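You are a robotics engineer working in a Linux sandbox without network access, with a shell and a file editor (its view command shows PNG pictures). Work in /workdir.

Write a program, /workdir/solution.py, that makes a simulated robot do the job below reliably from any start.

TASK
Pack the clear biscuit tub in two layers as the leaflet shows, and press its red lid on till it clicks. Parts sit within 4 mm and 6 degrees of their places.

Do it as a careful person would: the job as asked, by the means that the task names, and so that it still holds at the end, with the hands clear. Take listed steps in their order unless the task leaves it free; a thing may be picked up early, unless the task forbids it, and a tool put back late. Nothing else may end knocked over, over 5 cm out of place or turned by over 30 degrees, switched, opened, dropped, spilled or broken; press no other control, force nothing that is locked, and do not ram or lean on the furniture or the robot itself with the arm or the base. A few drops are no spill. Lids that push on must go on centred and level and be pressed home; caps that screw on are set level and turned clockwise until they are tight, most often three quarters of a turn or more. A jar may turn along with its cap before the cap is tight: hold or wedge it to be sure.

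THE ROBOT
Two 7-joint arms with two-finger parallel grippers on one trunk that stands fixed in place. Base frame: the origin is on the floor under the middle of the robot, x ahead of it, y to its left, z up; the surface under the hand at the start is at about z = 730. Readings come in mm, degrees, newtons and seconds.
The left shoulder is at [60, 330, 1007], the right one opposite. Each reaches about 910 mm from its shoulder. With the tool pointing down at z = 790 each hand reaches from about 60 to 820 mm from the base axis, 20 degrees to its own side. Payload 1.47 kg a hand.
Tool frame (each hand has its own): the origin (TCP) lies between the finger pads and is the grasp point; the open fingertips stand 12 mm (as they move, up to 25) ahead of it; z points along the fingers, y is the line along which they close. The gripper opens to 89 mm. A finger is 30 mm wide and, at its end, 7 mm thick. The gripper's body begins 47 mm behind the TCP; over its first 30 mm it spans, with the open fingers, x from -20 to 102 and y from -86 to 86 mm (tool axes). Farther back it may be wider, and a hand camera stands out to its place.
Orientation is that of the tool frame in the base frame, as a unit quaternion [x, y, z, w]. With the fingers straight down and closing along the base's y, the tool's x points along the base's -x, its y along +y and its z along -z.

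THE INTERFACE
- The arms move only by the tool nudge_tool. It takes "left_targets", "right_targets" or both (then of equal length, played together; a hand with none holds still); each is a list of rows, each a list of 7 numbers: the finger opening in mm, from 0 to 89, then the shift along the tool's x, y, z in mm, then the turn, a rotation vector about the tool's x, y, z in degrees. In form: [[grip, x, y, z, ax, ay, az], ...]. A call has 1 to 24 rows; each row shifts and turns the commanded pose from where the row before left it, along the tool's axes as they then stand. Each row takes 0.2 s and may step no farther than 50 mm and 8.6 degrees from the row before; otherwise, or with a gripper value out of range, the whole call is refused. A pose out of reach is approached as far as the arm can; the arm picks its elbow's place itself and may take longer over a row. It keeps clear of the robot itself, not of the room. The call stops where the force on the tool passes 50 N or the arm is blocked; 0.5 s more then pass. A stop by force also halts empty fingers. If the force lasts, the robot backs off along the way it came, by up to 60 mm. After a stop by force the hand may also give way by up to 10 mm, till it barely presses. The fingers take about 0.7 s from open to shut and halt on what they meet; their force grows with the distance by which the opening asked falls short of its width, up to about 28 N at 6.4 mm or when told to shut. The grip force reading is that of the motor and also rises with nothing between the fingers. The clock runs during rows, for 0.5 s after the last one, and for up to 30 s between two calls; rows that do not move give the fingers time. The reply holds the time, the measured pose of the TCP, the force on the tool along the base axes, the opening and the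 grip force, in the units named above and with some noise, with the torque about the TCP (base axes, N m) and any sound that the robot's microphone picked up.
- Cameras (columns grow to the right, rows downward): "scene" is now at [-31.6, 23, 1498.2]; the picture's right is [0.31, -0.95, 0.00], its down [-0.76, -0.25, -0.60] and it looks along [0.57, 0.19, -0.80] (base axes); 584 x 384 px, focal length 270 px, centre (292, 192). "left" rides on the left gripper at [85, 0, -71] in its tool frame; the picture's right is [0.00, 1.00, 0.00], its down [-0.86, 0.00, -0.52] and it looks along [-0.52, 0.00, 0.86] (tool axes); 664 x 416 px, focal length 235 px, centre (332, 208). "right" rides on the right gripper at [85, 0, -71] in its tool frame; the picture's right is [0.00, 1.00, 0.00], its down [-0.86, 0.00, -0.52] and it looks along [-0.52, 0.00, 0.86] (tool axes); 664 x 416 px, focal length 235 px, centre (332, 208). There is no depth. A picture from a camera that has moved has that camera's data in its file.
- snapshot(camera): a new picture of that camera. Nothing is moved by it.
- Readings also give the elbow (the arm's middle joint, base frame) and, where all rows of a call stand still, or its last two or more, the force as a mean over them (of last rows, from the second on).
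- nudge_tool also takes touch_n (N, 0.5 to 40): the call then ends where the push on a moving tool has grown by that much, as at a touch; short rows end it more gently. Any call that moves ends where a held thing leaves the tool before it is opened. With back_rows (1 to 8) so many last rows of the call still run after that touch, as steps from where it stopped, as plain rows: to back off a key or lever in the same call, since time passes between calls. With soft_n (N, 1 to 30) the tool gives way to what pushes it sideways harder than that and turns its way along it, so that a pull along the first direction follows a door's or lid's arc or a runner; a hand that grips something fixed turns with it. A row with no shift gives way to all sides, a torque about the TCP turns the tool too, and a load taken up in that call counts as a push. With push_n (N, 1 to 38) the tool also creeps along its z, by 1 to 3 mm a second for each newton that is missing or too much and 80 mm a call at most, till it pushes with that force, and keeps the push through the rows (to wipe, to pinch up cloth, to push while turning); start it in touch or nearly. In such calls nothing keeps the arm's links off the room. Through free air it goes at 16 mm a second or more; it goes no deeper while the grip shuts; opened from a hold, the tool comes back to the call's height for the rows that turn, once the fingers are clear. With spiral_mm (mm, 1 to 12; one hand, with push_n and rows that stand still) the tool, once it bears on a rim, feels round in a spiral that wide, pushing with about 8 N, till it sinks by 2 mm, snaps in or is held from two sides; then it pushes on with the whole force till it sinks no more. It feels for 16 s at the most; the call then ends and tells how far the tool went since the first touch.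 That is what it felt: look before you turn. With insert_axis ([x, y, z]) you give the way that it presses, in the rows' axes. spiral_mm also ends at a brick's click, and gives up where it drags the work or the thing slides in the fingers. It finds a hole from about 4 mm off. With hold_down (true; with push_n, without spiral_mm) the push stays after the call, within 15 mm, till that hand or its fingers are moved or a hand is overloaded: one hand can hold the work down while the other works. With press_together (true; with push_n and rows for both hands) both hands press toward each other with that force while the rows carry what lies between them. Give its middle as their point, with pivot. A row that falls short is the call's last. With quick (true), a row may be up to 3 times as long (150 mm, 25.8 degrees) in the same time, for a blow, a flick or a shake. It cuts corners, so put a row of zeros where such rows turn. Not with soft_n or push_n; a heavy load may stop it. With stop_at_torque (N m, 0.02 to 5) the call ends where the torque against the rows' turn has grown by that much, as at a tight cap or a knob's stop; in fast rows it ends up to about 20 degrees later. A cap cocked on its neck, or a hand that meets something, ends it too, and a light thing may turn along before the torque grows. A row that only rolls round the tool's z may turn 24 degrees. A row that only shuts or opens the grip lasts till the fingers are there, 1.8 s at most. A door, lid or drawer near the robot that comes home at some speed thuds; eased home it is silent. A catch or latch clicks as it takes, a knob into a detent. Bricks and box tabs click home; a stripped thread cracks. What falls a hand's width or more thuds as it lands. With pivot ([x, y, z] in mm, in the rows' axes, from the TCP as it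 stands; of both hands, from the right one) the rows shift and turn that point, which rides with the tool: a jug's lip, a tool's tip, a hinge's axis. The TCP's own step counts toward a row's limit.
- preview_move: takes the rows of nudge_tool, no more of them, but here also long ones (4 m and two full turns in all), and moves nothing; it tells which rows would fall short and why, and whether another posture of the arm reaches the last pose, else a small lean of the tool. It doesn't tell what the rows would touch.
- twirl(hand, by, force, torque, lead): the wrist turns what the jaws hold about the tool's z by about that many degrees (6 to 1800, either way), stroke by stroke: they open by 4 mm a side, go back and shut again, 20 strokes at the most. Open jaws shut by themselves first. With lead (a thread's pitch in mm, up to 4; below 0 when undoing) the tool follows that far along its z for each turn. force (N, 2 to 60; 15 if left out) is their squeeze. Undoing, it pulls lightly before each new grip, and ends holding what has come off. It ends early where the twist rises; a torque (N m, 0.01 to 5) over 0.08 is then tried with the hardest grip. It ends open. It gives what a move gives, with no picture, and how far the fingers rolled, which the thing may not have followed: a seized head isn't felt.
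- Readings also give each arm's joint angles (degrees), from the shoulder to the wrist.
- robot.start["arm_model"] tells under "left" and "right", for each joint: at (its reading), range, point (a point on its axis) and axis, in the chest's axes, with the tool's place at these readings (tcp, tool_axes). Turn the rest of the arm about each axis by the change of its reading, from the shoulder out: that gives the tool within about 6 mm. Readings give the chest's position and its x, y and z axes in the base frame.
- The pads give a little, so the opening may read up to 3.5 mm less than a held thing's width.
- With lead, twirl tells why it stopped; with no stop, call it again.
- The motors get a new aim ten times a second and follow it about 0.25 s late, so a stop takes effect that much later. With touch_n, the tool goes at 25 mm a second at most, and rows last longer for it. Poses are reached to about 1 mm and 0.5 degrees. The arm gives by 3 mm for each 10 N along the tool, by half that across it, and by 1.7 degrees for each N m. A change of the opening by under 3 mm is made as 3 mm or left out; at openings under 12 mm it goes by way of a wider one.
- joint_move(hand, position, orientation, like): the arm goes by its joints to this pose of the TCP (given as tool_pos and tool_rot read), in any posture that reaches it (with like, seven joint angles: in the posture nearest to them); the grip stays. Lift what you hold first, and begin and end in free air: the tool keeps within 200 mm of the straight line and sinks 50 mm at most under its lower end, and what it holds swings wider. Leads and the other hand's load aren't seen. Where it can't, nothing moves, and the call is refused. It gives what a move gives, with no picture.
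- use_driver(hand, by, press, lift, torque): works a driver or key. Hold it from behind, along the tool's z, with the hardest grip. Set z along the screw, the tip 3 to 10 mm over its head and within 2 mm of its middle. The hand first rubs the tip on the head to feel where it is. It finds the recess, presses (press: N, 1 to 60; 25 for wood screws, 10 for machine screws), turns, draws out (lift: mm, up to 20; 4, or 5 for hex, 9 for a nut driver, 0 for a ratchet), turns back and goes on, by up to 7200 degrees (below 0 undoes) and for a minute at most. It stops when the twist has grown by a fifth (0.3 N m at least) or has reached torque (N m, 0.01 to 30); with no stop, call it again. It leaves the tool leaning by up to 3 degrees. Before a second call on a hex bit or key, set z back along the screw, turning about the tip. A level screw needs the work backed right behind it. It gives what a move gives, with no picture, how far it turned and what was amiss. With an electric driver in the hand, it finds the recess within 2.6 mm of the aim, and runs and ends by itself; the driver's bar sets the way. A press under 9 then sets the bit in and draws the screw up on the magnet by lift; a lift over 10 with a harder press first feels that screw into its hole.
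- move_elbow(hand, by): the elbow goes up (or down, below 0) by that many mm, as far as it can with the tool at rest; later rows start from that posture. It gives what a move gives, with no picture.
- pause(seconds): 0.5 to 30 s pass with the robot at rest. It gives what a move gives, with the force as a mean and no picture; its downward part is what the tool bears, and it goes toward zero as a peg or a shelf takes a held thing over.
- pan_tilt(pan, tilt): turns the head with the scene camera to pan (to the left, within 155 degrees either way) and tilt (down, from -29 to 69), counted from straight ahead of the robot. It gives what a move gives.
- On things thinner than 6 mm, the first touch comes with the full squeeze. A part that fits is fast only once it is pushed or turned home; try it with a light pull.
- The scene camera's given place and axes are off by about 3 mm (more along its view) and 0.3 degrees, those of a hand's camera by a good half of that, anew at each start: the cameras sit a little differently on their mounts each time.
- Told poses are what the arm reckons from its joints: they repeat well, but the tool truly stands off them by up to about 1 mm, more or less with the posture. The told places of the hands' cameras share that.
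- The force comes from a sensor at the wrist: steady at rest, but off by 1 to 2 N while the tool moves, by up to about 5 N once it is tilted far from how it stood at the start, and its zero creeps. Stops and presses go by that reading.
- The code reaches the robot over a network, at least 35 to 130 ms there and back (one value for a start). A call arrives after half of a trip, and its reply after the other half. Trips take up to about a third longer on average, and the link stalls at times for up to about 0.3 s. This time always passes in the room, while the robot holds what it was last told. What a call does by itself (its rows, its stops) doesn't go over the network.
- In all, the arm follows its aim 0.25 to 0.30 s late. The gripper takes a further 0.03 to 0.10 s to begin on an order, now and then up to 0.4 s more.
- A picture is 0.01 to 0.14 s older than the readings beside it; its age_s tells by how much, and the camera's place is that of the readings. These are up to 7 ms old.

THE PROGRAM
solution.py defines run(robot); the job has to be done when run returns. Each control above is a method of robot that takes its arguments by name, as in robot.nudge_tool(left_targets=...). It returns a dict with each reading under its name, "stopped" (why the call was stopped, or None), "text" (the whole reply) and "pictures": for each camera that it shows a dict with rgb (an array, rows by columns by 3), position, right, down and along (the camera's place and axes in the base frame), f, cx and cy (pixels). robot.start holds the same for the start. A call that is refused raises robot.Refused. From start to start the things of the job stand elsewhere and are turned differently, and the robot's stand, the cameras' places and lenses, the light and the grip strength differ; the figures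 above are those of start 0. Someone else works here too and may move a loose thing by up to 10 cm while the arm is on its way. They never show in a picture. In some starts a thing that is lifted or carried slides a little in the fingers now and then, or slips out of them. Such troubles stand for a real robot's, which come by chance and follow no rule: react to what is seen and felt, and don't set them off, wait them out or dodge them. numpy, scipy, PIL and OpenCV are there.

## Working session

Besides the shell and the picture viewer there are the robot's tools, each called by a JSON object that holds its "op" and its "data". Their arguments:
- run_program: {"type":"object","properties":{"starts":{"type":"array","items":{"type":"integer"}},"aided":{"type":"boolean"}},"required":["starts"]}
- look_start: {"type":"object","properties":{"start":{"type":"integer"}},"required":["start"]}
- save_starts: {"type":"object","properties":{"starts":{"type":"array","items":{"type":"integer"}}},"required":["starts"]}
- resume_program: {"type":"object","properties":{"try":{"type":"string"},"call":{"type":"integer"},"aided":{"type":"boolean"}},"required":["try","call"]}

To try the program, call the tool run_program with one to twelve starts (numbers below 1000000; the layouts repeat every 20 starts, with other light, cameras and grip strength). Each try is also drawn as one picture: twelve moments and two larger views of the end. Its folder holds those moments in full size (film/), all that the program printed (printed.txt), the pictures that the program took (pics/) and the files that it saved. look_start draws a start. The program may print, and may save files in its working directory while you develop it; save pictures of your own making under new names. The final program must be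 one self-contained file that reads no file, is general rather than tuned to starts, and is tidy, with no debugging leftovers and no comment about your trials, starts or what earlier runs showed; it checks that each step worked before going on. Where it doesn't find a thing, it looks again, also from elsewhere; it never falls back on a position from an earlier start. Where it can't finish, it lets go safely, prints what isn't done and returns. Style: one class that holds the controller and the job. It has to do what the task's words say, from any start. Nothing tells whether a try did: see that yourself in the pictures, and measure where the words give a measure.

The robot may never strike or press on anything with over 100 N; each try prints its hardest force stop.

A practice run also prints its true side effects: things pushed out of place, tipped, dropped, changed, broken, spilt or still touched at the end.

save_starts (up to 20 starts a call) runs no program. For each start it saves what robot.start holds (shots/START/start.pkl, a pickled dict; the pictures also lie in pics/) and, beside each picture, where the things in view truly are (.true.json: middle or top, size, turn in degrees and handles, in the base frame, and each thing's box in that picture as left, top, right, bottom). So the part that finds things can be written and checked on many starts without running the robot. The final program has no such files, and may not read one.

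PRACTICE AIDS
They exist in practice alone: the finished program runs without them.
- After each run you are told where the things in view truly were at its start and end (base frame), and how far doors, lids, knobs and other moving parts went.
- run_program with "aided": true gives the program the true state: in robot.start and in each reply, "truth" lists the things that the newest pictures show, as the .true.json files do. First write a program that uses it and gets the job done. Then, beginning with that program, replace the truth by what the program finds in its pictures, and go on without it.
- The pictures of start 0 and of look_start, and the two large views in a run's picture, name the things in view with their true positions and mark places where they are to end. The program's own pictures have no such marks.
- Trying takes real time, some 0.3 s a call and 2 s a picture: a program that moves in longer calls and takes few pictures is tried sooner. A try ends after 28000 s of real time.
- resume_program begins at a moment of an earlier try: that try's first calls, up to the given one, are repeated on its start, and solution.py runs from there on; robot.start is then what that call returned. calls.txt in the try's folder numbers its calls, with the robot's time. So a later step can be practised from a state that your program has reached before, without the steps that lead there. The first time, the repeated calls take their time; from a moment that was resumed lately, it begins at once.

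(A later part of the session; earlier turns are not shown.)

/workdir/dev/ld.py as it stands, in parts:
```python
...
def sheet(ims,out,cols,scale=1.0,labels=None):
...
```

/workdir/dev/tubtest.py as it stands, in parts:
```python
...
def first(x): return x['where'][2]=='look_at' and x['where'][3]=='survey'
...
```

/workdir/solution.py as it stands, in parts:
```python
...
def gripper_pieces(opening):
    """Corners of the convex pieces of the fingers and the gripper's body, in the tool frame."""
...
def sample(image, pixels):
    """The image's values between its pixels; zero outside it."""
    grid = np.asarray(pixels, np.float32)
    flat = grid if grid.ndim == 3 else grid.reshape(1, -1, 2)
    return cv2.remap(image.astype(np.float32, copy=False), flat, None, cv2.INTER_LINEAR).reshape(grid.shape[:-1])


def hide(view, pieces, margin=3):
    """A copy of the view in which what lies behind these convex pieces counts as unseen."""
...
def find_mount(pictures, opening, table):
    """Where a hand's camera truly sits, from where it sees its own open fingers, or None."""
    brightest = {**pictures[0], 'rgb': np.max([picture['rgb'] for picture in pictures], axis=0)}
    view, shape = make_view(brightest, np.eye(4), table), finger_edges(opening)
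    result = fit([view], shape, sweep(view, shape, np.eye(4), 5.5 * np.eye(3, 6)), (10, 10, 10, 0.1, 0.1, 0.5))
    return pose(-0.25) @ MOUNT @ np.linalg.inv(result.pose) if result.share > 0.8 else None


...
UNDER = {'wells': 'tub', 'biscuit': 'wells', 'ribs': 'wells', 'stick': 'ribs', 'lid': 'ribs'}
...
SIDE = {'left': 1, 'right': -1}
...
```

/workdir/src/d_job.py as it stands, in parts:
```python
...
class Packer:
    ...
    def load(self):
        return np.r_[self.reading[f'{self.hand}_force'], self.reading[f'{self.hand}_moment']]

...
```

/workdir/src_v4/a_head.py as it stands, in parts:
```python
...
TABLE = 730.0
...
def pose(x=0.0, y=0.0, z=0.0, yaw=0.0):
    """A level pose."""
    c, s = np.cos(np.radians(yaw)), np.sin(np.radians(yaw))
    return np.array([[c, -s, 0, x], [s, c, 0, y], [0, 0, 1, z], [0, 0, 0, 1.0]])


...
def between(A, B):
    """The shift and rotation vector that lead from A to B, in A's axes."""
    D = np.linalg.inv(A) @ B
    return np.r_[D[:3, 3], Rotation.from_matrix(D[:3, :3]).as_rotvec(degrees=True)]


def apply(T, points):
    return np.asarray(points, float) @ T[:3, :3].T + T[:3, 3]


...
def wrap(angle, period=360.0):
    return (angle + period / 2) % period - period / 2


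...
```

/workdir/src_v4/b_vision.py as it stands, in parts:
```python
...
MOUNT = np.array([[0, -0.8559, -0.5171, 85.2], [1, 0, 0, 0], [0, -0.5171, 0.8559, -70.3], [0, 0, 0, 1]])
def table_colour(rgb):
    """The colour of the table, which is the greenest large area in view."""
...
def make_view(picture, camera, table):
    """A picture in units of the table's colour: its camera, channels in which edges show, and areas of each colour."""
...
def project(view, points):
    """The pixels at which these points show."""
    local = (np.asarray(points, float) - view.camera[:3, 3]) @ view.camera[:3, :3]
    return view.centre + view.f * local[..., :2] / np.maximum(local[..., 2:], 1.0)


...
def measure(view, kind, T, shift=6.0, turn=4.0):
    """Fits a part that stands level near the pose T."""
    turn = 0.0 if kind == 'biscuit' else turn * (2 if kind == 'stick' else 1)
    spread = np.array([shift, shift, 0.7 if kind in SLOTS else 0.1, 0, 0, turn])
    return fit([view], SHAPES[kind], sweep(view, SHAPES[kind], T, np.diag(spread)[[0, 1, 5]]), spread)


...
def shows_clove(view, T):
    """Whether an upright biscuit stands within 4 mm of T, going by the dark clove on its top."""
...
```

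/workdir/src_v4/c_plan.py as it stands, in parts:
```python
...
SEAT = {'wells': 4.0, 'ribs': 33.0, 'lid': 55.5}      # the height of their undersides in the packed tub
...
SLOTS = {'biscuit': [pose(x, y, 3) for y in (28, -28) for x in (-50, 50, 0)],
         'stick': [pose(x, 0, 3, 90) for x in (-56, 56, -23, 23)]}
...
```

```bash
cd /workdir && ls runs/037_start512/pics | head -8; cat runs/037_start512/pics/$(ls runs/037_start512/pics | grep json | sed -n 20p); echo; sed -n 1,12p runs/037_start512/calls.txt | cut -c1-200; grep -il 'snap\|click' runs/037_start512/calls.txt; tail -5 runs/037_start512/calls.txt | cut -c1-200; cat dev/ld.py | head -40
```

```text
000_left.json
000_left.png
000_right.json
000_right.png
000_scene.json
000_scene.png
003_right.json
003_right.png
{"position": [670.3, 179.5, 880.7], "right": [0.2929, 0.9521, -0.0877], "down": [0.6793, -0.1426, 0.7199], "along": [0.6728, -0.2705, -0.6886], "f": 235.3, "cx": 332.0, "cy": 208.0, "age_s": 0.034}
1 2.0 s nudge_tool
2 4.8 s joint_move
3 4.8 s snapshot
4 6.6 s nudge_tool
5 11.1 s joint_move
6 11.1 s snapshot
7 14.1 s nudge_tool
8 18.9 s nudge_tool
9 19.0 s snapshot
10 22.3 s nudge_tool
11 22.4 s snapshot
12 23.8 s preview_move
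runs/037_start512/calls.txt
262 369.1 s nudge_tool
263 370.2 s nudge_tool
264 373.1 s nudge_tool
265 374.5 s nudge_tool
266 378.3 s nudge_tool
import pickle,numpy as np
from PIL import Image, ImageDraw
def views(s,run='010'):
    v=pickle.load(open(f'/workdir/runs/{run}_start{s}/views.pkl','rb'))
    return v
def sheet(ims,out,cols,scale=1.0,labels=None):
    I=[Image.fromarray(np.ascontiguousarray(i)) for i in ims]
    I=[i.resize((int(i.width*scale),int(i.height*scale)),Image.LANCZOS) for i in I]
    w=max(i.width for i in I);h=max(i.height for i in I)
    M=Image.new('RGB',(w*cols,h*((len(I)+cols-1)//cols)))
    for k,i in enumerate(I):
        if labels: ImageDraw.Draw(i).text((4,4),str(labels[k]),fill=(255,0,255))
        M.paste(i,((k%cols)*w,(k//cols)*h))
    M.save(out)
```

```bash
cd /workdir && cat > dev/verify.py <<'E'
# rectified views of both layers just before they are covered; circles/boxes = 4 mm tolerance about the leaflet's places
import sys,json,glob,re
sys.path.insert(0,'/workdir/dev')
from ld import sheet
exec(''.join(open(f'/workdir/src/{n}.py').read() for n in('a_head','b_vision','c_plan','d_job')))
from PIL import Image
ENDS=eval(sys.argv[2]); run=sys.argv[1]; ims=[];labels=[]
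for s,(x,y,yaw) in ENDS.items():
    B=pose(x,y,TABLE,yaw); cand=[]
    for j in sorted(glob.glob(f'runs/{run}_start{s}/pics/*.json')):
        if '/000_' in j: continue
        d=json.load(open(j)); C=np.eye(4); C[:3,:3]=np.c_[d['right'],d['down'],d['along']]; C[:3,3]=d['position']
        T=C@np.linalg.inv(MOUNT)
        if abs(T[2,3]-850)<6 and abs(T[1,3]-y)<8 and -70<T[0,3]-x<8 and abs(wrap(np.degrees(np.arctan2(-T[1,0],-T[0,0]))))<45: cand.append((j,C,d))
    print(s,[c[0][-14:-5] for c in cand],end=' ')
    res={}
    for j,C,d in cand:
        rgb=np.array(Image.open(j[:-4]+'png').convert('RGB')); v=make_view({**d,'rgb':rgb},C,table_colour(rgb))
        for kind,under in (('biscuit','wells'),('stick','ribs')):
            r=measure(v,under,B@pose(z=SEAT[under]),5,2)
            if r.share<0.5: continue
            if kind=='biscuit': ok=[bool(shows_clove(v,r.pose@p)) for p in SLOTS[kind]]; err=''
            else:
                f=[between(r.pose@p,measure(v,kind,r.pose@p,4,3).pose) for p in SLOTS[kind]]
                ok=[measure(v,kind,r.pose@p,4,3).share>0.5 for p in SLOTS[kind]]; err='max %.1f mm %.1f deg'%(max(np.linalg.norm(e[:2]) for e in f),max(abs(e[5]) for e in f))
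            if all(ok): res[kind]=(v,rgb,r.pose,err,j)
    for kind,top in(('biscuit',25),('stick',15)):
        if kind not in res: print(kind,'NOT VERIFIED',end=' '); continue
        v,rgb,P,err,j=res[kind]; k=2.0
        us,ws=np.arange(-92,92,1/k),np.arange(-68,68,1/k)
        g=np.stack(np.meshgrid(us,-ws,float(top)),axis=-1)[:,:,0]
        im=cv2.remap(rgb,project(v,apply(P,g)).astype(np.float32),None,cv2.INTER_CUBIC)
        for p in SLOTS[kind]:
            c=(int((p[0,3]+92)*k),int((68-p[1,3])*k))
            if kind=='biscuit': cv2.circle(im,c,int(4*k),(0,0,255),1)
            else: cv2.rectangle(im,(c[0]-int(12*k),c[1]-int(33*k)),(c[0]+int(12*k),c[1]+int(33*k)),(0,0,255),1)
        ims.append(im); labels.append(f'{s} {kind}'); print(kind,'ok',err,end='; ')
    print()
sheet(ims[:12],'/tmp/va.png',4,1.0,labels[:12]); sheet(ims[12:],'/tmp/vb.png',4,1.0,labels[12:])
E
python3 dev/verify.py 037 "{512:(735,186,-80),513:(753,152,-86),514:(630,-8,-78),515:(576,64,-86),516:(640,84,-97),517:(627,126,-74),518:(595,20,-84),519:(562,-62,-92),520:(633,87,-95),521:(564,7,-94),522:(628,113,-87),523:(689,96,-86)}"
```

```text
512 ['/139_left', '/244_left'] biscuit ok ; stick ok max 3.6 mm 0.4 deg; 
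513 ['/096_left', '/173_left', '/278_left'] biscuit ok ; stick ok max 1.4 mm 0.7 deg; 
514 ['/086_left', '167_right', '/264_left', '286_right'] biscuit ok ; stick NOT VERIFIED 
515 ['/145_left', '/253_left', '273_right'] biscuit NOT VERIFIED stick NOT VERIFIED 
516 ['143_right', '163_right', '/265_left'] biscuit ok ; stick NOT VERIFIED 
517 ['/069_left', '/165_left', '/256_left'] biscuit NOT VERIFIED stick ok max 6.2 mm 1.9 deg; 
518 ['/153_left', '/261_left', '282_right'] biscuit NOT VERIFIED stick ok max 4.9 mm 0.4 deg; 
519 ['138_right', '160_right', '/260_left', '283_right'] biscuit ok ; stick ok max 1.4 mm 0.4 deg; 
520 ['/144_left', '/245_left'] biscuit ok ; stick NOT VERIFIED 
521 ['157_right', '/257_left', '278_right'] biscuit NOT VERIFIED stick ok max 0.9 mm 0.4 deg; 
522 ['/145_left', '/244_left'] biscuit ok ; stick ok max 2.3 mm 0.4 deg; 
523 ['/159_left', '/257_left'] biscuit ok ; stick NOT VERIFIED 
```

```bash
cd /workdir && python3 - <<'E'
import sys,json; sys.path.insert(0,'dev')
from ld import sheet
import numpy as np, cv2
from PIL import Image
exec(''.join(open(f'/workdir/src/{n}.py').read() for n in('a_head','b_vision','c_plan','d_job')))
ENDS={512:(735,186,-80),513:(753,152,-86),514:(630,-8,-78),515:(576,64,-86),516:(640,84,-97),517:(627,126,-74),518:(595,20,-84),519:(562,-62,-92),520:(633,87,-95),521:(564,7,-94),522:(628,113,-87),523:(689,96,-86)}
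P={512:('139_left','244_left'),513:('173_left','278_left'),514:('167_right','264_left'),515:('145_left','253_left'),516:('163_right','265_left'),517:('165_left','256_left'),518:('153_left','261_left'),519:('160_right','260_left'),520:('144_left','245_left'),521:('157_right','257_left'),522:('145_left','244_left'),523:('159_left','257_left')}
for n,(top,out) in enumerate(((20,'/tmp/va.png'),(45,'/tmp/vb.png'))):
    ims=[]
    for s,(x,y,yaw) in ENDS.items():
        j=f'runs/037_start{s}/pics/{P[s][n]}'; d=json.load(open(j+'.json')); C=np.eye(4); C[:3,:3]=np.c_[d['right'],d['down'],d['along']]; C[:3,3]=d['position']
        rgb=np.array(Image.open(j+'.png').convert('RGB')); v=Record(camera=C,f=d['f'],centre=np.array([d['cx'],d['cy']])-0.5); k=2.0
        g=np.stack(np.meshgrid(np.arange(-95,95,1/k),-np.arange(-75,75,1/k),float(top)),axis=-1)[:,:,0]
        ims.append(cv2.remap(rgb,project(v,apply(pose(x,y,TABLE,yaw),g)).astype(np.float32),None,cv2.INTER_CUBIC))
    sheet(ims,out,4,1.0,list(ENDS))
E
```

```text
(no output)
```

View /tmp/va.png

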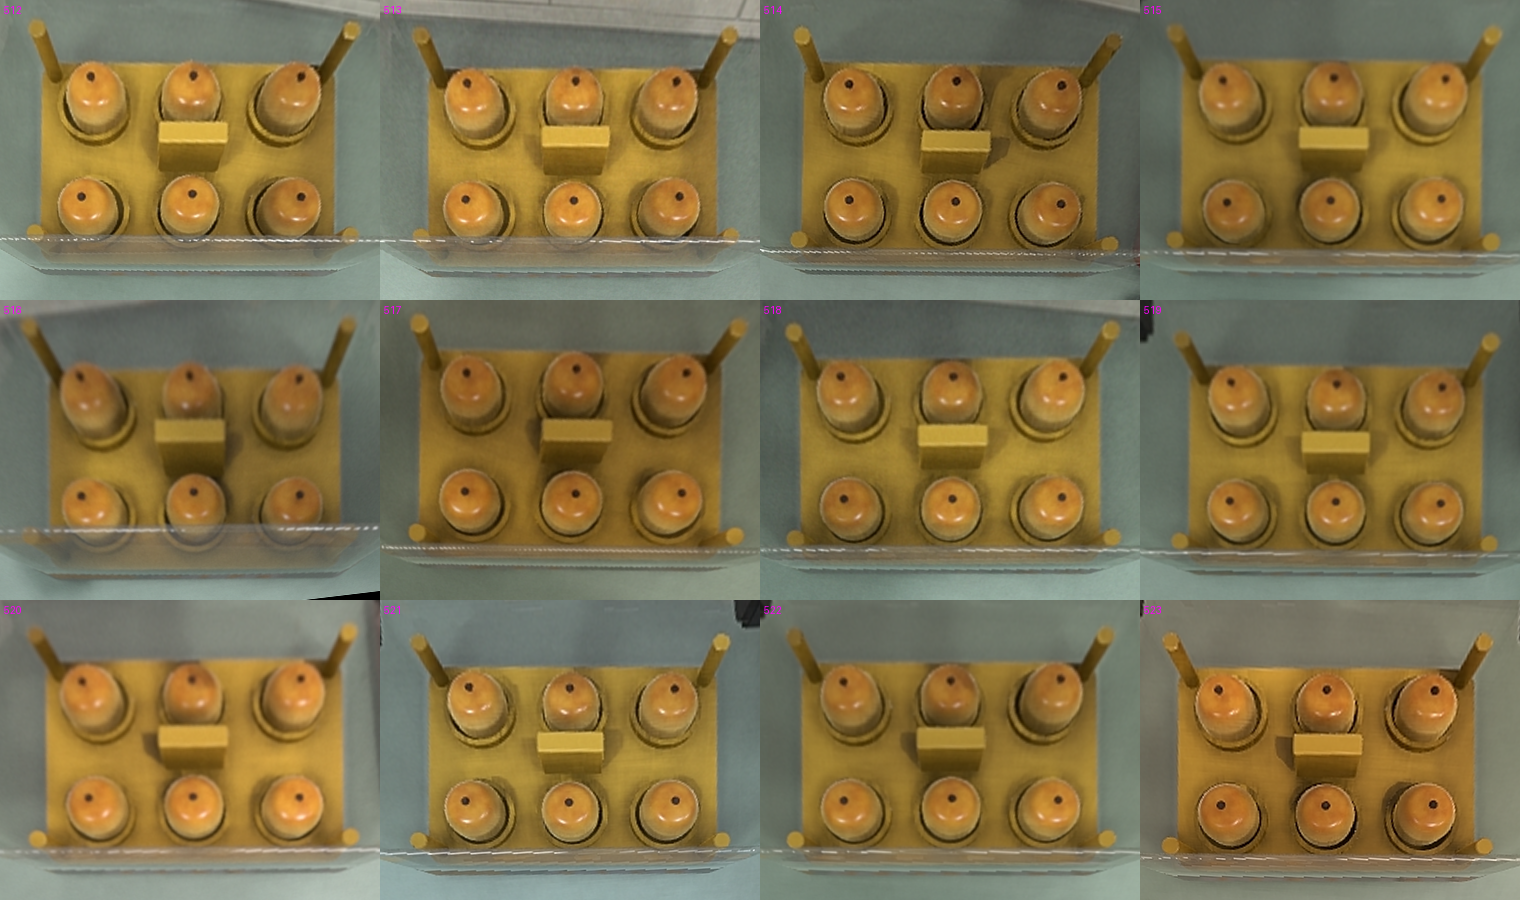

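View /tmp/vb.png

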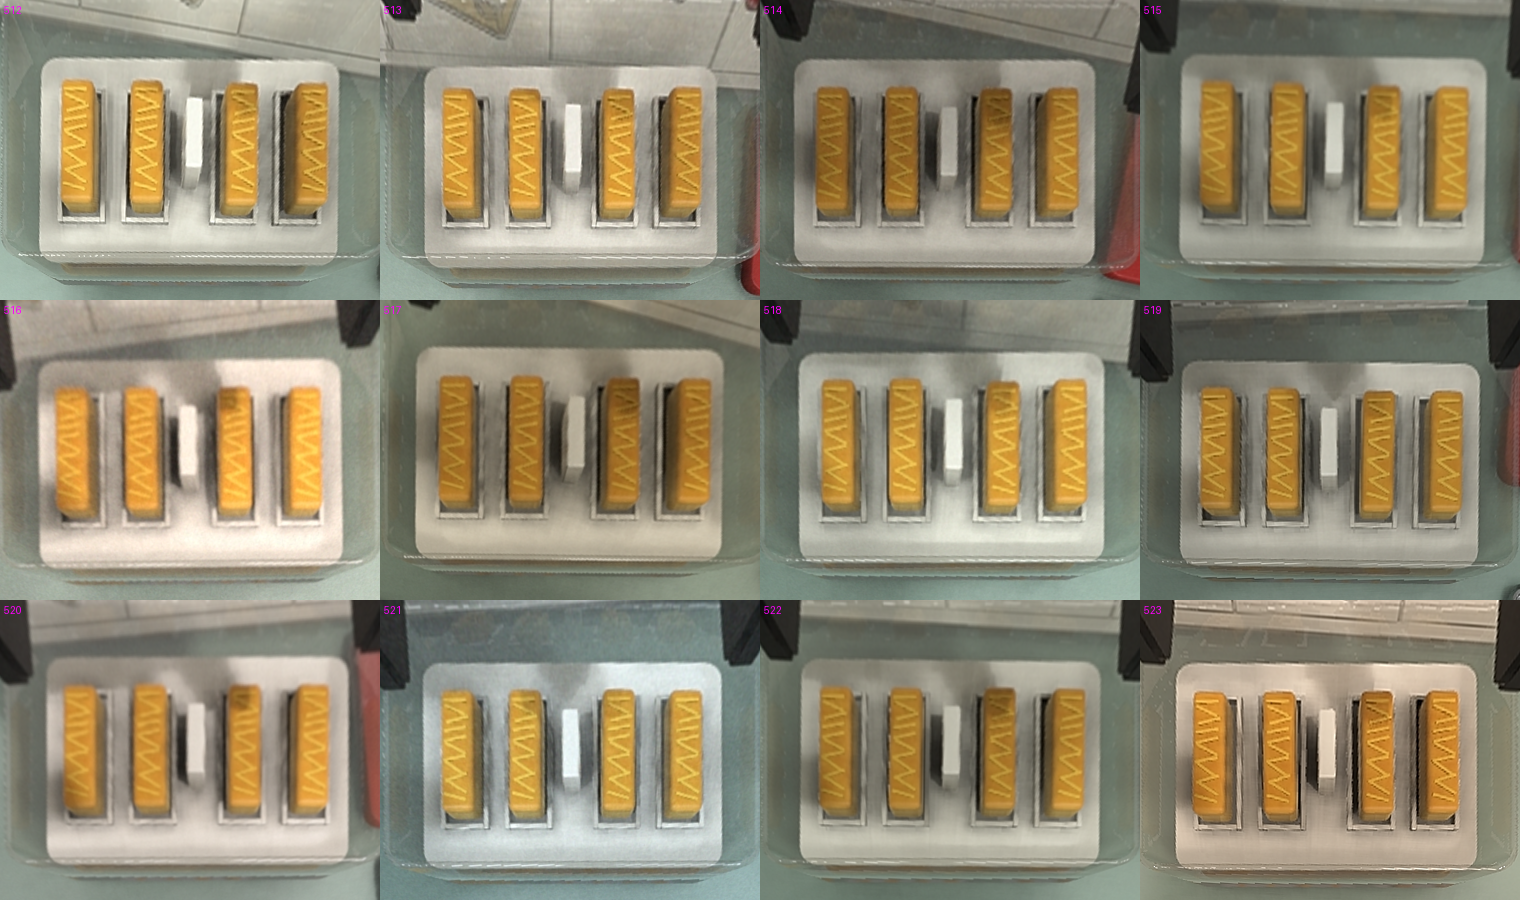

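```bash
cd /workdir && cat > dev/verify2.py <<'E'
import sys,json,glob; sys.path.insert(0,'dev')
import numpy as np, cv2
from PIL import Image
exec(''.join(open(f'/workdir/src/{n}.py').read() for n in('a_head','b_vision','c_plan','d_job')))
np.set_printoptions(precision=1,suppress=True)
ENDS={512:(735,186,-80),513:(753,152,-86),514:(630,-8,-78),515:(576,64,-86),516:(640,84,-97),517:(627,126,-74),518:(595,20,-84),519:(562,-62,-92),520:(633,87,-95),521:(564,7,-94),522:(628,113,-87),523:(689,96,-86)}
P={512:('139_left','244_left'),513:('173_left','278_left'),514:('167_right','264_left'),515:('145_left','253_left'),516:('163_right','265_left'),517:('165_left','256_left'),518:('153_left','261_left'),519:('160_right','260_left'),520:('144_left','245_left'),521:('157_right','257_left'),522:('145_left','244_left'),523:('159_left','257_left')}
ST={514:((631,-7,-78),[(619,47),(626,14),(635,-30),(642,-62)]),515:((576,63,-87),[(573,119),(575,85),(579,7),(577,39)]),516:((640,85,83),[(638,63),(647,140),(643,107),(634,29)]),517:((628,125,-74),[(613,179),(622,147),(634,103),(643,70)]),518:((596,19,-84),[(591,74),(594,42),(598,-5),(602,-36)]),519:((562,-61,-92),[(561,-85),(564,-39),(565,-6),(560,-118)]),520:((633,86,-95),[(631,63),(638,142),(635,109),(628,30)]),521:((564,8,86),[(567,63),(566,30),(560,-48),(563,-15)]),522:((628,113,93),[(625,169),(627,135),(629,89),(631,56)]),523:((690,97,-86),[(685,153),(687,119),(693,41),(691,72)])}
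def pic(j):
    d=json.load(open(j+'.json')); C=np.eye(4); C[:3,:3]=np.c_[d['right'],d['down'],d['along']]; C[:3,3]=d['position']
    return {**d,'rgb':np.array(Image.open(j+'.png').convert('RGB'))},C
for s,(x,y,yaw) in ENDS.items():
    D=f'runs/037_start{s}/pics/'; out=[]
    for kind,name in zip(('biscuit','stick'),P[s]):
        h=name[4:]; first=[pic(j[:-5])[0] for j in sorted(glob.glob(D+f'*_{h}.json'))[:2]]
        tab=table_colour(first[1]['rgb']); M=find_mount(first,88.8,tab)
        p,C=pic(D+name); T=C@np.linalg.inv(MOUNT); v=hide(make_view(p,T@M,tab),[apply(T,q) for q in gripper_pieces(88.8)])
        under=UNDER[kind]; L=measure(v,under,pose(x,y,TABLE+SEAT[under],yaw),5,2).pose; e=[]
        for slot in SLOTS[kind]:
            if kind=='stick':
                d=between(L@slot,measure(v,kind,L@slot,4,3).pose); e.append((np.linalg.norm(d[:2]),abs(d[5])))
            else:
                st=np.arange(-7,7.1,.25); g=np.stack(np.meshgrid(st,st,22.0,indexing='ij'),axis=-1)[:,:,0]
                b=cv2.GaussianBlur(sample(v.channels['bright'],project(v,apply(L@slot,g))),(0,0),4)
                e.append((np.linalg.norm(g[np.unravel_index(b.argmin(),b.shape)][:2]),0))
        out.append('%s max %.1f mm %.1f deg'%(kind,*np.max(e,axis=0)))
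    if s in ST:
        (a,b,c),pts=ST[s]; pl=np.array([(pose(a,b,0,c)@q)[:2,3] for q in SLOTS['stick']])
        out.append('sticks by end truth max %.1f mm'%max(np.linalg.norm(pl-q,axis=1).min() for q in pts))
    print(s,' | '.join(out))
E
python3 dev/verify2.py; cmp solution.py runs/037_start523/solution.py && echo same
```

```text
512 biscuit max 2.5 mm 0.0 deg | stick max 2.1 mm 0.3 deg
513 biscuit max 2.1 mm 0.0 deg | stick max 1.1 mm 0.7 deg
514 biscuit max 1.3 mm 0.0 deg | stick max 1.4 mm 0.6 deg | sticks by end truth max 1.5 mm
515 biscuit max 1.8 mm 0.0 deg | stick max 1.1 mm 0.3 deg | sticks by end truth max 1.1 mm
516 biscuit max 2.8 mm 0.0 deg | stick max 0.9 mm 0.4 deg | sticks by end truth max 1.2 mm
517 biscuit max 1.5 mm 0.0 deg | stick max 1.8 mm 0.3 deg | sticks by end truth max 1.2 mm
518 biscuit max 1.5 mm 0.0 deg | stick max 1.4 mm 0.3 deg | sticks by end truth max 1.2 mm
519 biscuit max 0.8 mm 0.0 deg | stick max 1.3 mm 0.3 deg | sticks by end truth max 1.6 mm
520 biscuit max 1.9 mm 0.0 deg | stick max 0.9 mm 0.5 deg | sticks by end truth max 0.2 mm
521 biscuit max 1.8 mm 0.0 deg | stick max 0.9 mm 0.4 deg | sticks by end truth max 1.3 mm
522 biscuit max 1.8 mm 0.0 deg | stick max 1.4 mm 0.4 deg | sticks by end truth max 1.1 mm
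523 biscuit max 1.7 mm 0.0 deg | stick max 1.8 mm 0.5 deg | sticks by end truth max 2.1 mm
same
```

View /workdir/runs/037_start513/film.png

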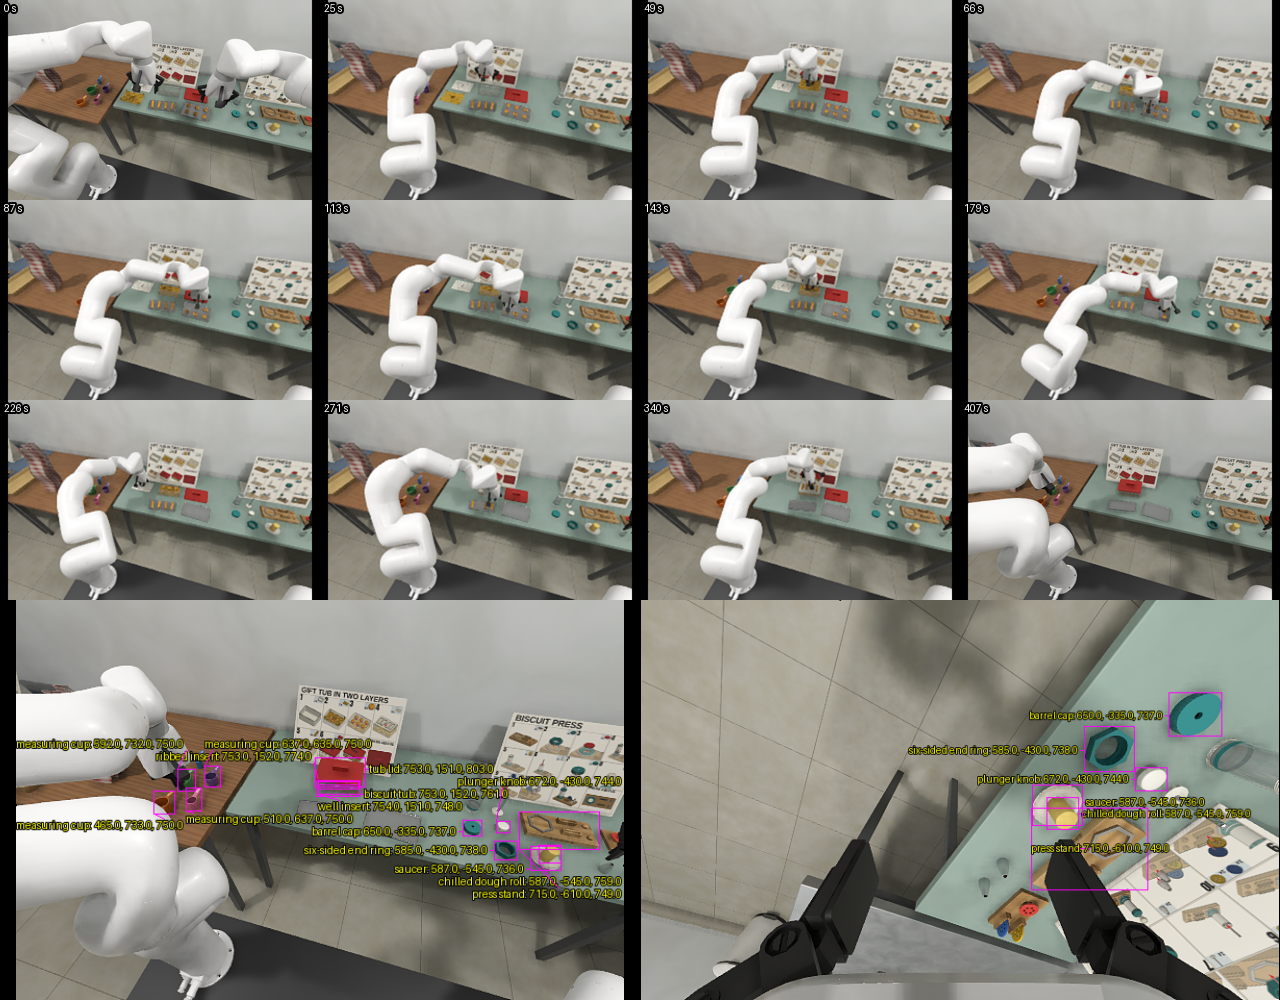

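{"op": "run_program", "data": {"starts": [624,625,626,627,628,629,630,631]}}

```text
start 624: the program ran to its end; ended at 391 s after 245 calls; force stops 0; side effects: none; picture: runs/038_start624/film.png
truly, at the start (base frame, mm): biscuit tub middle [580.0, 49.0, 761.0], turned -75.0 degrees; well insert middle [446.0, 277.0, 744.0], turned -83.0 degrees; ribbed insert middle [593.0, 300.0, 741.0], turned -99.0 degrees; pineapple biscuit middle [478.0, -100.0, 745.0], turned 91.0 degrees; pineapple biscuit middle [479.0, -159.0, 745.0], turned 131.0 degrees; pineapple biscuit middle [480.0, -218.0, 745.0], turned 171.0 degrees; pineapple biscuit middle [419.0, -101.0, 745.0], turned -149.0 degrees; pineapple biscuit middle [420.0, -160.0, 745.0], turned -109.0 degrees; pineapple biscuit middle [422.0, -219.0, 745.0], turned -69.0 degrees; cheese stick middle [431.0, 125.0, 741.0], turned -82.0 degrees; cheese stick middle [434.0, 78.0, 741.0], turned -91.0 degrees; cheese stick middle [436.0, 31.0, 741.0], turned -84.0 degrees; cheese stick middle [439.0, -16.0, 741.0], turned -93.0 degrees; tub lid middle [660.0, -283.0, 747.0], turned -167.0 degrees; biscuit sheet middle [450.0, -160.0, 734.0], turned -89.0 degrees; cheese stick sheet middle [435.0, 55.0, 734.0], turned -87.0 degrees
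truly, at the end (base frame, mm): biscuit tub middle [580.0, 50.0, 761.0], turned -75.0 degrees; well insert middle [581.0, 51.0, 748.0], turned -75.0 degrees; ribbed insert middle [581.0, 49.0, 774.0], turned 105.0 degrees; cheese stick middle [587.0, 27.0, 773.0], turned -75.0 degrees; cheese stick middle [567.0, 102.0, 773.0], turned -75.0 degrees; cheese stick middle [575.0, 72.0, 773.0], turned -75.0 degrees; cheese stick middle [596.0, -5.0, 773.0], turned -75.0 degrees; tub lid middle [581.0, 51.0, 803.0], turned -75.0 degrees; measuring cup middle [359.0, 537.0, 750.0], turned -84.0 degrees; measuring cup middle [487.0, 535.0, 750.0], turned -90.0 degrees; six-sided end ring middle [435.0, -530.0, 738.0], turned -90.0 degrees; chilled dough roll middle [437.0, -645.0, 759.0], turned 90.0 degrees; measuring cup middle [442.0, 632.0, 750.0], turned -102.0 degrees; measuring cup middle [315.0, 633.0, 750.0], turned -96.0 degrees; plunger knob middle [522.0, -530.0, 744.0], turned 90.0 degrees; barrel cap middle [500.0, -435.0, 737.0], turned 90.0 degrees
The tub is packed and its lid has clicked.

start 625: the program ran to its end; ended at 366 s after 241 calls; force stops 0; side effects: none; picture: runs/038_start625/film.png
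truly, at the start (base frame, mm): biscuit tub middle [642.0, 141.0, 761.0], turned -83.0 degrees; well insert middle [502.0, 367.0, 744.0], turned -94.0 degrees; ribbed insert middle [642.0, 360.0, 741.0], turned -88.0 degrees; pineapple biscuit middle [534.0, -42.0, 745.0], turned 95.0 degrees; pineapple biscuit middle [539.0, -101.0, 745.0], turned 135.0 degrees; pineapple biscuit middle [544.0, -160.0, 745.0], turned 175.0 degrees; pineapple biscuit middle [476.0, -47.0, 745.0], turned -145.0 degrees; pineapple biscuit middle [481.0, -106.0, 745.0], turned -105.0 degrees; pineapple biscuit middle [485.0, -165.0, 745.0], turned -65.0 degrees; cheese stick middle [475.0, 193.0, 741.0], turned -85.0 degrees; cheese stick middle [474.0, 146.0, 741.0], turned -94.0 degrees; cheese stick middle [474.0, 99.0, 741.0], turned -87.0 degrees; cheese stick middle [474.0, 52.0, 741.0], turned -96.0 degrees; tub lid middle [660.0, -105.0, 747.0], turned -90.0 degrees; biscuit sheet middle [510.0, -103.0, 734.0], turned -85.0 degrees; cheese stick sheet middle [474.0, 122.0, 734.0], turned -90.0 degrees
truly, at the end (base frame, mm): biscuit tub middle [643.0, 141.0, 761.0], turned -83.0 degrees; well insert middle [643.0, 141.0, 748.0], turned -83.0 degrees; ribbed insert middle [644.0, 142.0, 774.0], turned 97.0 degrees; tub lid middle [643.0, 141.0, 803.0], turned -83.0 degrees; measuring cup middle [409.0, 587.0, 750.0], turned -84.0 degrees; chilled dough roll middle [487.0, -595.0, 759.0], turned 90.0 degrees; six-sided end ring middle [485.0, -480.0, 738.0], turned -90.0 degrees; measuring cup middle [537.0, 585.0, 750.0], turned -90.0 degrees; saucer middle [487.0, -595.0, 736.0], turned 90.0 degrees; measuring cup middle [365.0, 683.0, 750.0], turned -96.0 degrees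; measuring cup middle [492.0, 682.0, 750.0], turned -102.0 degrees; plunger knob middle [572.0, -480.0, 744.0], turned 90.0 degrees; barrel cap middle [550.0, -385.0, 737.0], turned 90.0 degrees; measuring cup middle [613.0, 690.0, 750.0], turned -78.0 degrees; press barrel middle [650.0, -395.0, 780.0], turned 90.0 degrees; plunger middle [650.0, -480.0, 776.0], turned 90.0 degrees
The tub is packed and its lid has clicked.

start 626: the program ran to its end; ended at 363 s after 240 calls; force stops 0; side effects: none; picture: runs/038_start626/film.png
truly, at the start (base frame, mm): biscuit tub middle [623.0, 71.0, 761.0], turned -79.0 degrees; well insert middle [510.0, 300.0, 744.0], turned -86.0 degrees; ribbed insert middle [654.0, 302.0, 741.0], turned -84.0 degrees; pineapple biscuit middle [525.0, -134.0, 745.0], turned 86.0 degrees; pineapple biscuit middle [520.0, -193.0, 745.0], turned 126.0 degrees; pineapple biscuit middle [516.0, -252.0, 745.0], turned 166.0 degrees; pineapple biscuit middle [466.0, -130.0, 745.0], turned -154.0 degrees; pineapple biscuit middle [462.0, -188.0, 745.0], turned -114.0 degrees; pineapple biscuit middle [457.0, -247.0, 745.0], turned -74.0 degrees; cheese stick middle [480.0, 106.0, 741.0], turned -83.0 degrees; cheese stick middle [482.0, 59.0, 741.0], turned -92.0 degrees; cheese stick middle [484.0, 12.0, 741.0], turned -85.0 degrees; cheese stick middle [486.0, -35.0, 741.0], turned -94.0 degrees; tub lid middle [668.0, -287.0, 747.0], turned 79.0 degrees; biscuit sheet middle [491.0, -191.0, 734.0], turned -94.0 degrees; cheese stick sheet middle [483.0, 36.0, 734.0], turned -88.0 degrees
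truly, at the end (base frame, mm): biscuit tub middle [624.0, 71.0, 761.0], turned -79.0 degrees; well insert middle [623.0, 70.0, 748.0], turned -78.0 degrees; ribbed insert middle [624.0, 71.0, 774.0], turned -79.0 degrees; cheese stick middle [613.0, 125.0, 773.0], turned -79.0 degrees; cheese stick middle [620.0, 93.0, 773.0], turned -79.0 degrees; cheese stick middle [635.0, 16.0, 773.0], turned -79.0 degrees; cheese stick middle [629.0, 48.0, 773.0], turned -79.0 degrees; tub lid middle [624.0, 71.0, 803.0], turned 101.0 degrees; measuring cup middle [409.0, 537.0, 750.0], turned -84.0 degrees; measuring cup middle [365.0, 633.0, 750.0], turned -96.0 degrees; six-sided end ring middle [485.0, -530.0, 738.0], turned -90.0 degrees; measuring cup middle [537.0, 535.0, 750.0], turned -90.0 degrees; chilled dough roll middle [487.0, -645.0, 759.0], turned 90.0 degrees; measuring cup middle [492.0, 632.0, 750.0], turned -102.0 degrees; saucer middle [487.0, -645.0, 736.0], turned 90.0 degrees; plunger knob middle [572.0, -530.0, 744.0], turned 90.0 degrees
The tub is packed and its lid has clicked.

start 627: the program ran to its end; ended at 406 s after 268 calls; force stops 0; side effects: none; picture: runs/038_start627/film.png
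truly, at the start (base frame, mm): biscuit tub middle [634.0, 51.0, 761.0], turned -92.0 degrees; well insert middle [502.0, 282.0, 744.0], turned -101.0 degrees; ribbed insert middle [650.0, 297.0, 741.0], turned -93.0 degrees; pineapple biscuit middle [513.0, -111.0, 745.0], turned 88.0 degrees; pineapple biscuit middle [511.0, -170.0, 745.0], turned 128.0 degrees; pineapple biscuit middle [509.0, -229.0, 745.0], turned 168.0 degrees; pineapple biscuit middle [454.0, -109.0, 745.0], turned -152.0 degrees; pineapple biscuit middle [452.0, -168.0, 745.0], turned -112.0 degrees; pineapple biscuit middle [451.0, -227.0, 745.0], turned -72.0 degrees; cheese stick middle [501.0, 121.0, 741.0], turned -87.0 degrees; cheese stick middle [500.0, 74.0, 741.0], turned -96.0 degrees; cheese stick middle [498.0, 27.0, 741.0], turned -89.0 degrees; cheese stick middle [496.0, -20.0, 741.0], turned -98.0 degrees; tub lid middle [673.0, -197.0, 747.0], turned -68.0 degrees; cheese stick sheet middle [499.0, 50.0, 734.0], turned -92.0 degrees; biscuit sheet middle [482.0, -169.0, 734.0], turned -92.0 degrees
truly, at the end (base frame, mm): biscuit tub middle [636.0, 51.0, 761.0], turned -92.0 degrees; well insert middle [637.0, 51.0, 748.0], turned -93.0 degrees; ribbed insert middle [637.0, 51.0, 774.0], turned -93.0 degrees; cheese stick middle [640.0, 106.0, 773.0], turned -93.0 degrees; cheese stick middle [638.0, 73.0, 773.0], turned -93.0 degrees; cheese stick middle [635.0, 27.0, 773.0], turned -93.0 degrees; cheese stick middle [634.0, -6.0, 773.0], turned -93.0 degrees; tub lid middle [637.0, 51.0, 803.0], turned 88.0 degrees; measuring cup middle [409.0, 537.0, 750.0], turned -84.0 degrees; measuring cup middle [365.0, 633.0, 750.0], turned -96.0 degrees; six-sided end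 ring middle [485.0, -530.0, 738.0], turned -90.0 degrees; measuring cup middle [537.0, 535.0, 750.0], turned -90.0 degrees; chilled dough roll middle [487.0, -645.0, 759.0], turned 90.0 degrees; measuring cup middle [492.0, 632.0, 750.0], turned -102.0 degrees; saucer middle [487.0, -645.0, 736.0], turned 90.0 degrees; plunger knob middle [572.0, -530.0, 744.0], turned 90.0 degrees
The tub is packed and its lid has clicked.

start 628: the program ran to its end; ended at 379 s after 246 calls; force stops 0; side effects: none; picture: runs/038_start628/film.png
truly, at the start (base frame, mm): biscuit tub middle [608.0, 157.0, 761.0], turned -91.0 degrees; well insert middle [450.0, 358.0, 744.0], turned -82.0 degrees; ribbed insert middle [603.0, 437.0, 741.0], turned 76.0 degrees; pineapple biscuit middle [488.0, -75.0, 745.0], turned 84.0 degrees; pineapple biscuit middle [482.0, -134.0, 745.0], turned 124.0 degrees; pineapple biscuit middle [477.0, -193.0, 745.0], turned 164.0 degrees; pineapple biscuit middle [430.0, -70.0, 745.0], turned -156.0 degrees; pineapple biscuit middle [424.0, -128.0, 745.0], turned -116.0 degrees; pineapple biscuit middle [418.0, -187.0, 745.0], turned -76.0 degrees; cheese stick middle [458.0, 184.0, 741.0], turned -99.0 degrees; cheese stick middle [447.0, 139.0, 741.0], turned -108.0 degrees; cheese stick middle [436.0, 93.0, 741.0], turned -101.0 degrees; cheese stick middle [424.0, 47.0, 741.0], turned -110.0 degrees; tub lid middle [610.0, -105.0, 747.0], turned -90.0 degrees; biscuit sheet middle [453.0, -131.0, 734.0], turned -96.0 degrees; measuring cup middle [487.0, 585.0, 750.0], turned -90.0 degrees
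truly, at the end (base frame, mm): biscuit tub middle [610.0, 158.0, 761.0], turned -91.0 degrees; well insert middle [609.0, 157.0, 748.0], turned -91.0 degrees; ribbed insert middle [610.0, 157.0, 774.0], turned -91.0 degrees; tub lid middle [610.0, 157.0, 803.0], turned -91.0 degrees; measuring cup middle [359.0, 587.0, 750.0], turned -84.0 degrees; chilled dough roll middle [437.0, -595.0, 759.0], turned 90.0 degrees; six-sided end ring middle [435.0, -480.0, 738.0], turned -90.0 degrees; measuring cup middle [487.0, 585.0, 750.0], turned -90.0 degrees; saucer middle [437.0, -595.0, 736.0], turned 90.0 degrees; plunger knob middle [522.0, -480.0, 744.0], turned 90.0 degrees; measuring cup middle [442.0, 682.0, 750.0], turned -102.0 degrees; measuring cup middle [315.0, 683.0, 750.0], turned -96.0 degrees; barrel cap middle [500.0, -385.0, 737.0], turned 90.0 degrees; press barrel middle [600.0, -395.0, 780.0], turned 90.0 degrees; plunger middle [600.0, -480.0, 776.0], turned 90.0 degrees; measuring cup middle [563.0, 690.0, 750.0], turned -78.0 degrees
The tub is packed and its lid has clicked.

start 629: the program ran to its end; ended at 374 s after 249 calls; force stops 0; side effects: none; picture: runs/038_start629/film.png
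truly, at the start (base frame, mm): biscuit tub middle [624.0, 190.0, 761.0], turned -85.0 degrees; well insert middle [493.0, 412.0, 744.0], turned -74.0 degrees; ribbed insert middle [637.0, 379.0, 741.0], turned -90.0 degrees; pineapple biscuit middle [541.0, -4.0, 745.0], turned 87.0 degrees; pineapple biscuit middle [537.0, -63.0, 745.0], turned 127.0 degrees; pineapple biscuit middle [534.0, -122.0, 745.0], turned 167.0 degrees; pineapple biscuit middle [482.0, -1.0, 745.0], turned -153.0 degrees; pineapple biscuit middle [478.0, -60.0, 745.0], turned -113.0 degrees; pineapple biscuit middle [475.0, -119.0, 745.0], turned -73.0 degrees; cheese stick middle [461.0, 260.0, 741.0], turned -83.0 degrees; cheese stick middle [463.0, 213.0, 741.0], turned -92.0 degrees; cheese stick middle [464.0, 166.0, 741.0], turned -85.0 degrees; cheese stick middle [466.0, 119.0, 741.0], turned -94.0 degrees; tub lid middle [655.0, -47.0, 747.0], turned -91.0 degrees; cheese stick sheet middle [464.0, 189.0, 734.0], turned -88.0 degrees; biscuit sheet middle [508.0, -62.0, 734.0], turned -93.0 degrees
truly, at the end (base frame, mm): biscuit tub middle [625.0, 189.0, 761.0], turned -85.0 degrees; well insert middle [625.0, 190.0, 748.0], turned -84.0 degrees; ribbed insert middle [624.0, 189.0, 774.0], turned 95.0 degrees; tub lid middle [625.0, 189.0, 803.0], turned -85.0 degrees; chilled dough roll middle [487.0, -545.0, 759.0], turned 90.0 degrees; measuring cup middle [410.0, 637.0, 750.0], turned -84.0 degrees; saucer middle [487.0, -545.0, 736.0], turned 90.0 degrees; six-sided end ring middle [485.0, -430.0, 738.0], turned -90.0 degrees; measuring cup middle [537.0, 635.0, 750.0], turned -90.0 degrees; plunger knob middle [572.0, -430.0, 744.0], turned 90.0 degrees; measuring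 cup middle [365.0, 733.0, 750.0], turned -96.0 degrees; measuring cup middle [492.0, 732.0, 750.0], turned -102.0 degrees; press stand middle [615.0, -610.0, 749.0], turned -90.0 degrees; barrel cap middle [550.0, -335.0, 737.0], turned 90.0 degrees; plunger middle [650.0, -430.0, 776.0], turned 90.0 degrees; press barrel middle [650.0, -345.0, 780.0], turned 90.0 degrees
Trouble: the pineapple biscuit isn't where it was.
The tub is packed and its lid has clicked.

start 630: the program ran to its end; ended at 409 s after 264 calls; force stops 0; side effects: none; picture: runs/038_start630/film.png
truly, at the start (base frame, mm): biscuit tub middle [678.0, 42.0, 761.0], turned -85.0 degrees; well insert middle [536.0, 211.0, 744.0], turned 7.0 degrees; ribbed insert middle [694.0, 252.0, 741.0], turned -89.0 degrees; pineapple biscuit middle [576.0, -149.0, 745.0], turned 88.0 degrees; pineapple biscuit middle [575.0, -208.0, 745.0], turned 128.0 degrees; pineapple biscuit middle [573.0, -267.0, 745.0], turned 168.0 degrees; pineapple biscuit middle [518.0, -148.0, 745.0], turned -152.0 degrees; pineapple biscuit middle [516.0, -207.0, 745.0], turned -112.0 degrees; pineapple biscuit middle [514.0, -266.0, 745.0], turned -72.0 degrees; cheese stick middle [521.0, 79.0, 741.0], turned -89.0 degrees; cheese stick middle [518.0, 32.0, 741.0], turned -98.0 degrees; cheese stick middle [515.0, -14.0, 741.0], turned -91.0 degrees; cheese stick middle [511.0, -61.0, 741.0], turned -100.0 degrees; tub lid middle [697.0, -204.0, 747.0], turned -90.0 degrees; biscuit sheet middle [545.0, -208.0, 734.0], turned -92.0 degrees; cheese stick sheet middle [516.0, 9.0, 734.0], turned -94.0 degrees
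truly, at the end (base frame, mm): biscuit tub middle [679.0, 42.0, 761.0], turned -85.0 degrees; well insert middle [680.0, 44.0, 748.0], turned 94.0 degrees; ribbed insert middle [680.0, 42.0, 774.0], turned -86.0 degrees; cheese stick middle [676.0, 98.0, 773.0], turned -86.0 degrees; cheese stick middle [678.0, 65.0, 773.0], turned -86.0 degrees; cheese stick middle [684.0, -14.0, 773.0], turned -86.0 degrees; cheese stick middle [682.0, 19.0, 773.0], turned -86.0 degrees; tub lid middle [679.0, 43.0, 803.0], turned -86.0 degrees; measuring cup middle [459.0, 487.0, 750.0], turned -84.0 degrees; measuring cup middle [415.0, 583.0, 750.0], turned -96.0 degrees; measuring cup middle [542.0, 582.0, 750.0], turned -102.0 degrees; six-sided end ring middle [535.0, -580.0, 738.0], turned -90.0 degrees; measuring cup middle [587.0, 485.0, 750.0], turned -90.0 degrees; chilled dough roll middle [537.0, -695.0, 759.0], turned 90.0 degrees; barrel cap middle [600.0, -485.0, 737.0], turned 90.0 degrees; plunger knob middle [622.0, -580.0, 744.0], turned 90.0 degrees
The tub is packed and its lid has clicked.

start 631: the program ran to its end; ended at 384 s after 254 calls; force stops 0; side effects: none; picture: runs/038_start631/film.png
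truly, at the start (base frame, mm): biscuit tub middle [747.0, 184.0, 761.0], turned -95.0 degrees; well insert middle [575.0, 391.0, 744.0], turned -89.0 degrees; ribbed insert middle [761.0, 411.0, 741.0], turned -92.0 degrees; pineapple biscuit middle [644.0, 12.0, 745.0], turned 88.0 degrees; pineapple biscuit middle [642.0, -47.0, 745.0], turned 128.0 degrees; pineapple biscuit middle [640.0, -106.0, 745.0], turned 168.0 degrees; pineapple biscuit middle [585.0, 14.0, 745.0], turned -152.0 degrees; pineapple biscuit middle [583.0, -45.0, 745.0], turned -112.0 degrees; pineapple biscuit middle [581.0, -104.0, 745.0], turned -72.0 degrees; cheese stick middle [609.0, 249.0, 741.0], turned -86.0 degrees; cheese stick middle [608.0, 202.0, 741.0], turned -95.0 degrees; cheese stick middle [607.0, 155.0, 741.0], turned -88.0 degrees; cheese stick middle [607.0, 108.0, 741.0], turned -97.0 degrees; tub lid middle [760.0, -55.0, 747.0], turned -90.0 degrees; cheese stick sheet middle [608.0, 178.0, 734.0], turned -91.0 degrees; biscuit sheet middle [612.0, -46.0, 734.0], turned -92.0 degrees
truly, at the end (base frame, mm): biscuit tub middle [749.0, 184.0, 761.0], turned -94.0 degrees; well insert middle [750.0, 184.0, 748.0], turned 86.0 degrees; ribbed insert middle [748.0, 184.0, 774.0], turned -94.0 degrees; tub lid middle [749.0, 185.0, 803.0], turned -94.0 degrees; measuring cup middle [510.0, 637.0, 750.0], turned -84.0 degrees; chilled dough roll middle [587.0, -545.0, 759.0], turned 90.0 degrees; saucer middle [587.0, -545.0, 736.0], turned 90.0 degrees; measuring cup middle [465.0, 733.0, 750.0], turned -96.0 degrees; six-sided end ring middle [585.0, -430.0, 738.0], turned -90.0 degrees; measuring cup middle [637.0, 635.0, 750.0], turned -90.0 degrees; measuring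 cup middle [592.0, 732.0, 750.0], turned -102.0 degrees; plunger knob middle [672.0, -430.0, 744.0], turned 90.0 degrees; barrel cap middle [650.0, -335.0, 737.0], turned 90.0 degrees; press stand middle [715.0, -610.0, 749.0], turned -90.0 degrees
Trouble: the pineapple biscuit isn't where it was.
The tub is packed and its lid has clicked.
```

```bash
cd /workdir && python3 - <<'E'
import sys,json,glob; sys.path.insert(0,'dev')
from ld import sheet
import numpy as np, cv2
from PIL import Image
exec(''.join(open(f'/workdir/src/{n}.py').read() for n in('a_head','b_vision','c_plan','d_job')))
ENDS={624:(580,50,-75),625:(643,141,-83),626:(624,71,-79),627:(636,51,-92),628:(610,158,-91),629:(625,189,-85),630:(679,42,-85),631:(749,184,-94)}
def pic(j):
    d=json.load(open(j+'.json')); C=np.eye(4); C[:3,:3]=np.c_[d['right'],d['down'],d['along']]; C[:3,3]=d['position']
    return {**d,'rgb':np.array(Image.open(j+'.png').convert('RGB'))},C
ims={'biscuit':[],'stick':[]}
for s,(x,y,yaw) in ENDS.items():
    D=f'runs/038_start{s}/pics/'; cal={}; best={}
    for h in SIDE:
        first=[pic(j[:-5])[0] for j in sorted(glob.glob(D+f'*_{h}.json'))[:2]]; tab=table_colour(first[1]['rgb']); cal[h]=tab,find_mount(first,88.8,tab)
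    for j in sorted(glob.glob(D+'*.json'))[3:]:
        p,C=pic(j[:-5]); T=C@np.linalg.inv(MOUNT); h=j[:-5].split('_')[-1]
        if not(abs(T[2,3]-850)<3 and abs(T[1,3]-y)<6 and -70<T[0,3]-x<6): continue
        v=hide(make_view(p,T@cal[h][1],cal[h][0]),[apply(T,q) for q in gripper_pieces(88.8)])
        for kind in SLOTS:
            under=UNDER[kind]; r=measure(v,under,pose(x,y,TABLE+SEAT[under],yaw),5,2); L=r.pose; e=[]
            if r.share<0.55: continue
            for slot in SLOTS[kind]:
                if kind=='stick':
                    m=measure(v,kind,L@slot,4,3); d=between(L@slot,m.pose); e.append((np.linalg.norm(d[:2]),abs(d[5]),m.share>0.5))
                else:
                    st=np.arange(-7,7.1,.25); g=np.stack(np.meshgrid(st,st,22.0,indexing='ij'),axis=-1)[:,:,0]
                    b=cv2.GaussianBlur(sample(v.channels['bright'],project(v,apply(L@slot,g))),(0,0),4)
                    e.append((np.linalg.norm(g[np.unravel_index(b.argmin(),b.shape)][:2]),0,shows_clove(v,L@slot)))
            e=np.array(e,float)
            if kind not in best or e[:,2].sum()>=best[kind][0][:,2].sum(): best[kind]=e,v,p,j
    for kind,top in(('biscuit',20),('stick',45)):
        e,v,p,j=best[kind]; print(s,kind,j[-14:-5],'seen %d max %.1f mm %.1f deg'%(e[:,2].sum(),*e.max(axis=0)[:2]),end=' | ')
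        g=np.stack(np.meshgrid(np.arange(-95,95,.5),-np.arange(-75,75,.5),float(top)),axis=-1)[:,:,0]
        ims[kind].append(cv2.remap(p['rgb'],project(v,apply(pose(x,y,TABLE,yaw),g)).astype(np.float32),None,cv2.INTER_CUBIC))
    print()
sheet(ims['biscuit']+ims['stick'],'/tmp/va.png',4,0.9,list(ENDS)*2)
E
cmp solution.py runs/038_start631/solution.py && echo same; grep -n '#' solution.py | grep -i 'start\|run\b\|trial\|try '
```

```text
624 biscuit /147_left seen 6 max 1.5 mm 0.0 deg | 624 stick /254_left seen 4 max 1.1 mm 0.5 deg | 
625 biscuit /143_left seen 6 max 2.0 mm 0.0 deg | 625 stick /242_left seen 4 max 1.2 mm 0.7 deg | 
626 biscuit /143_left seen 6 max 2.4 mm 0.0 deg | 626 stick /241_left seen 4 max 1.6 mm 0.2 deg | 
same
Traceback (most recent call last):
  File "<stdin>", line 32, in <module>
KeyError: 'biscuit'
```

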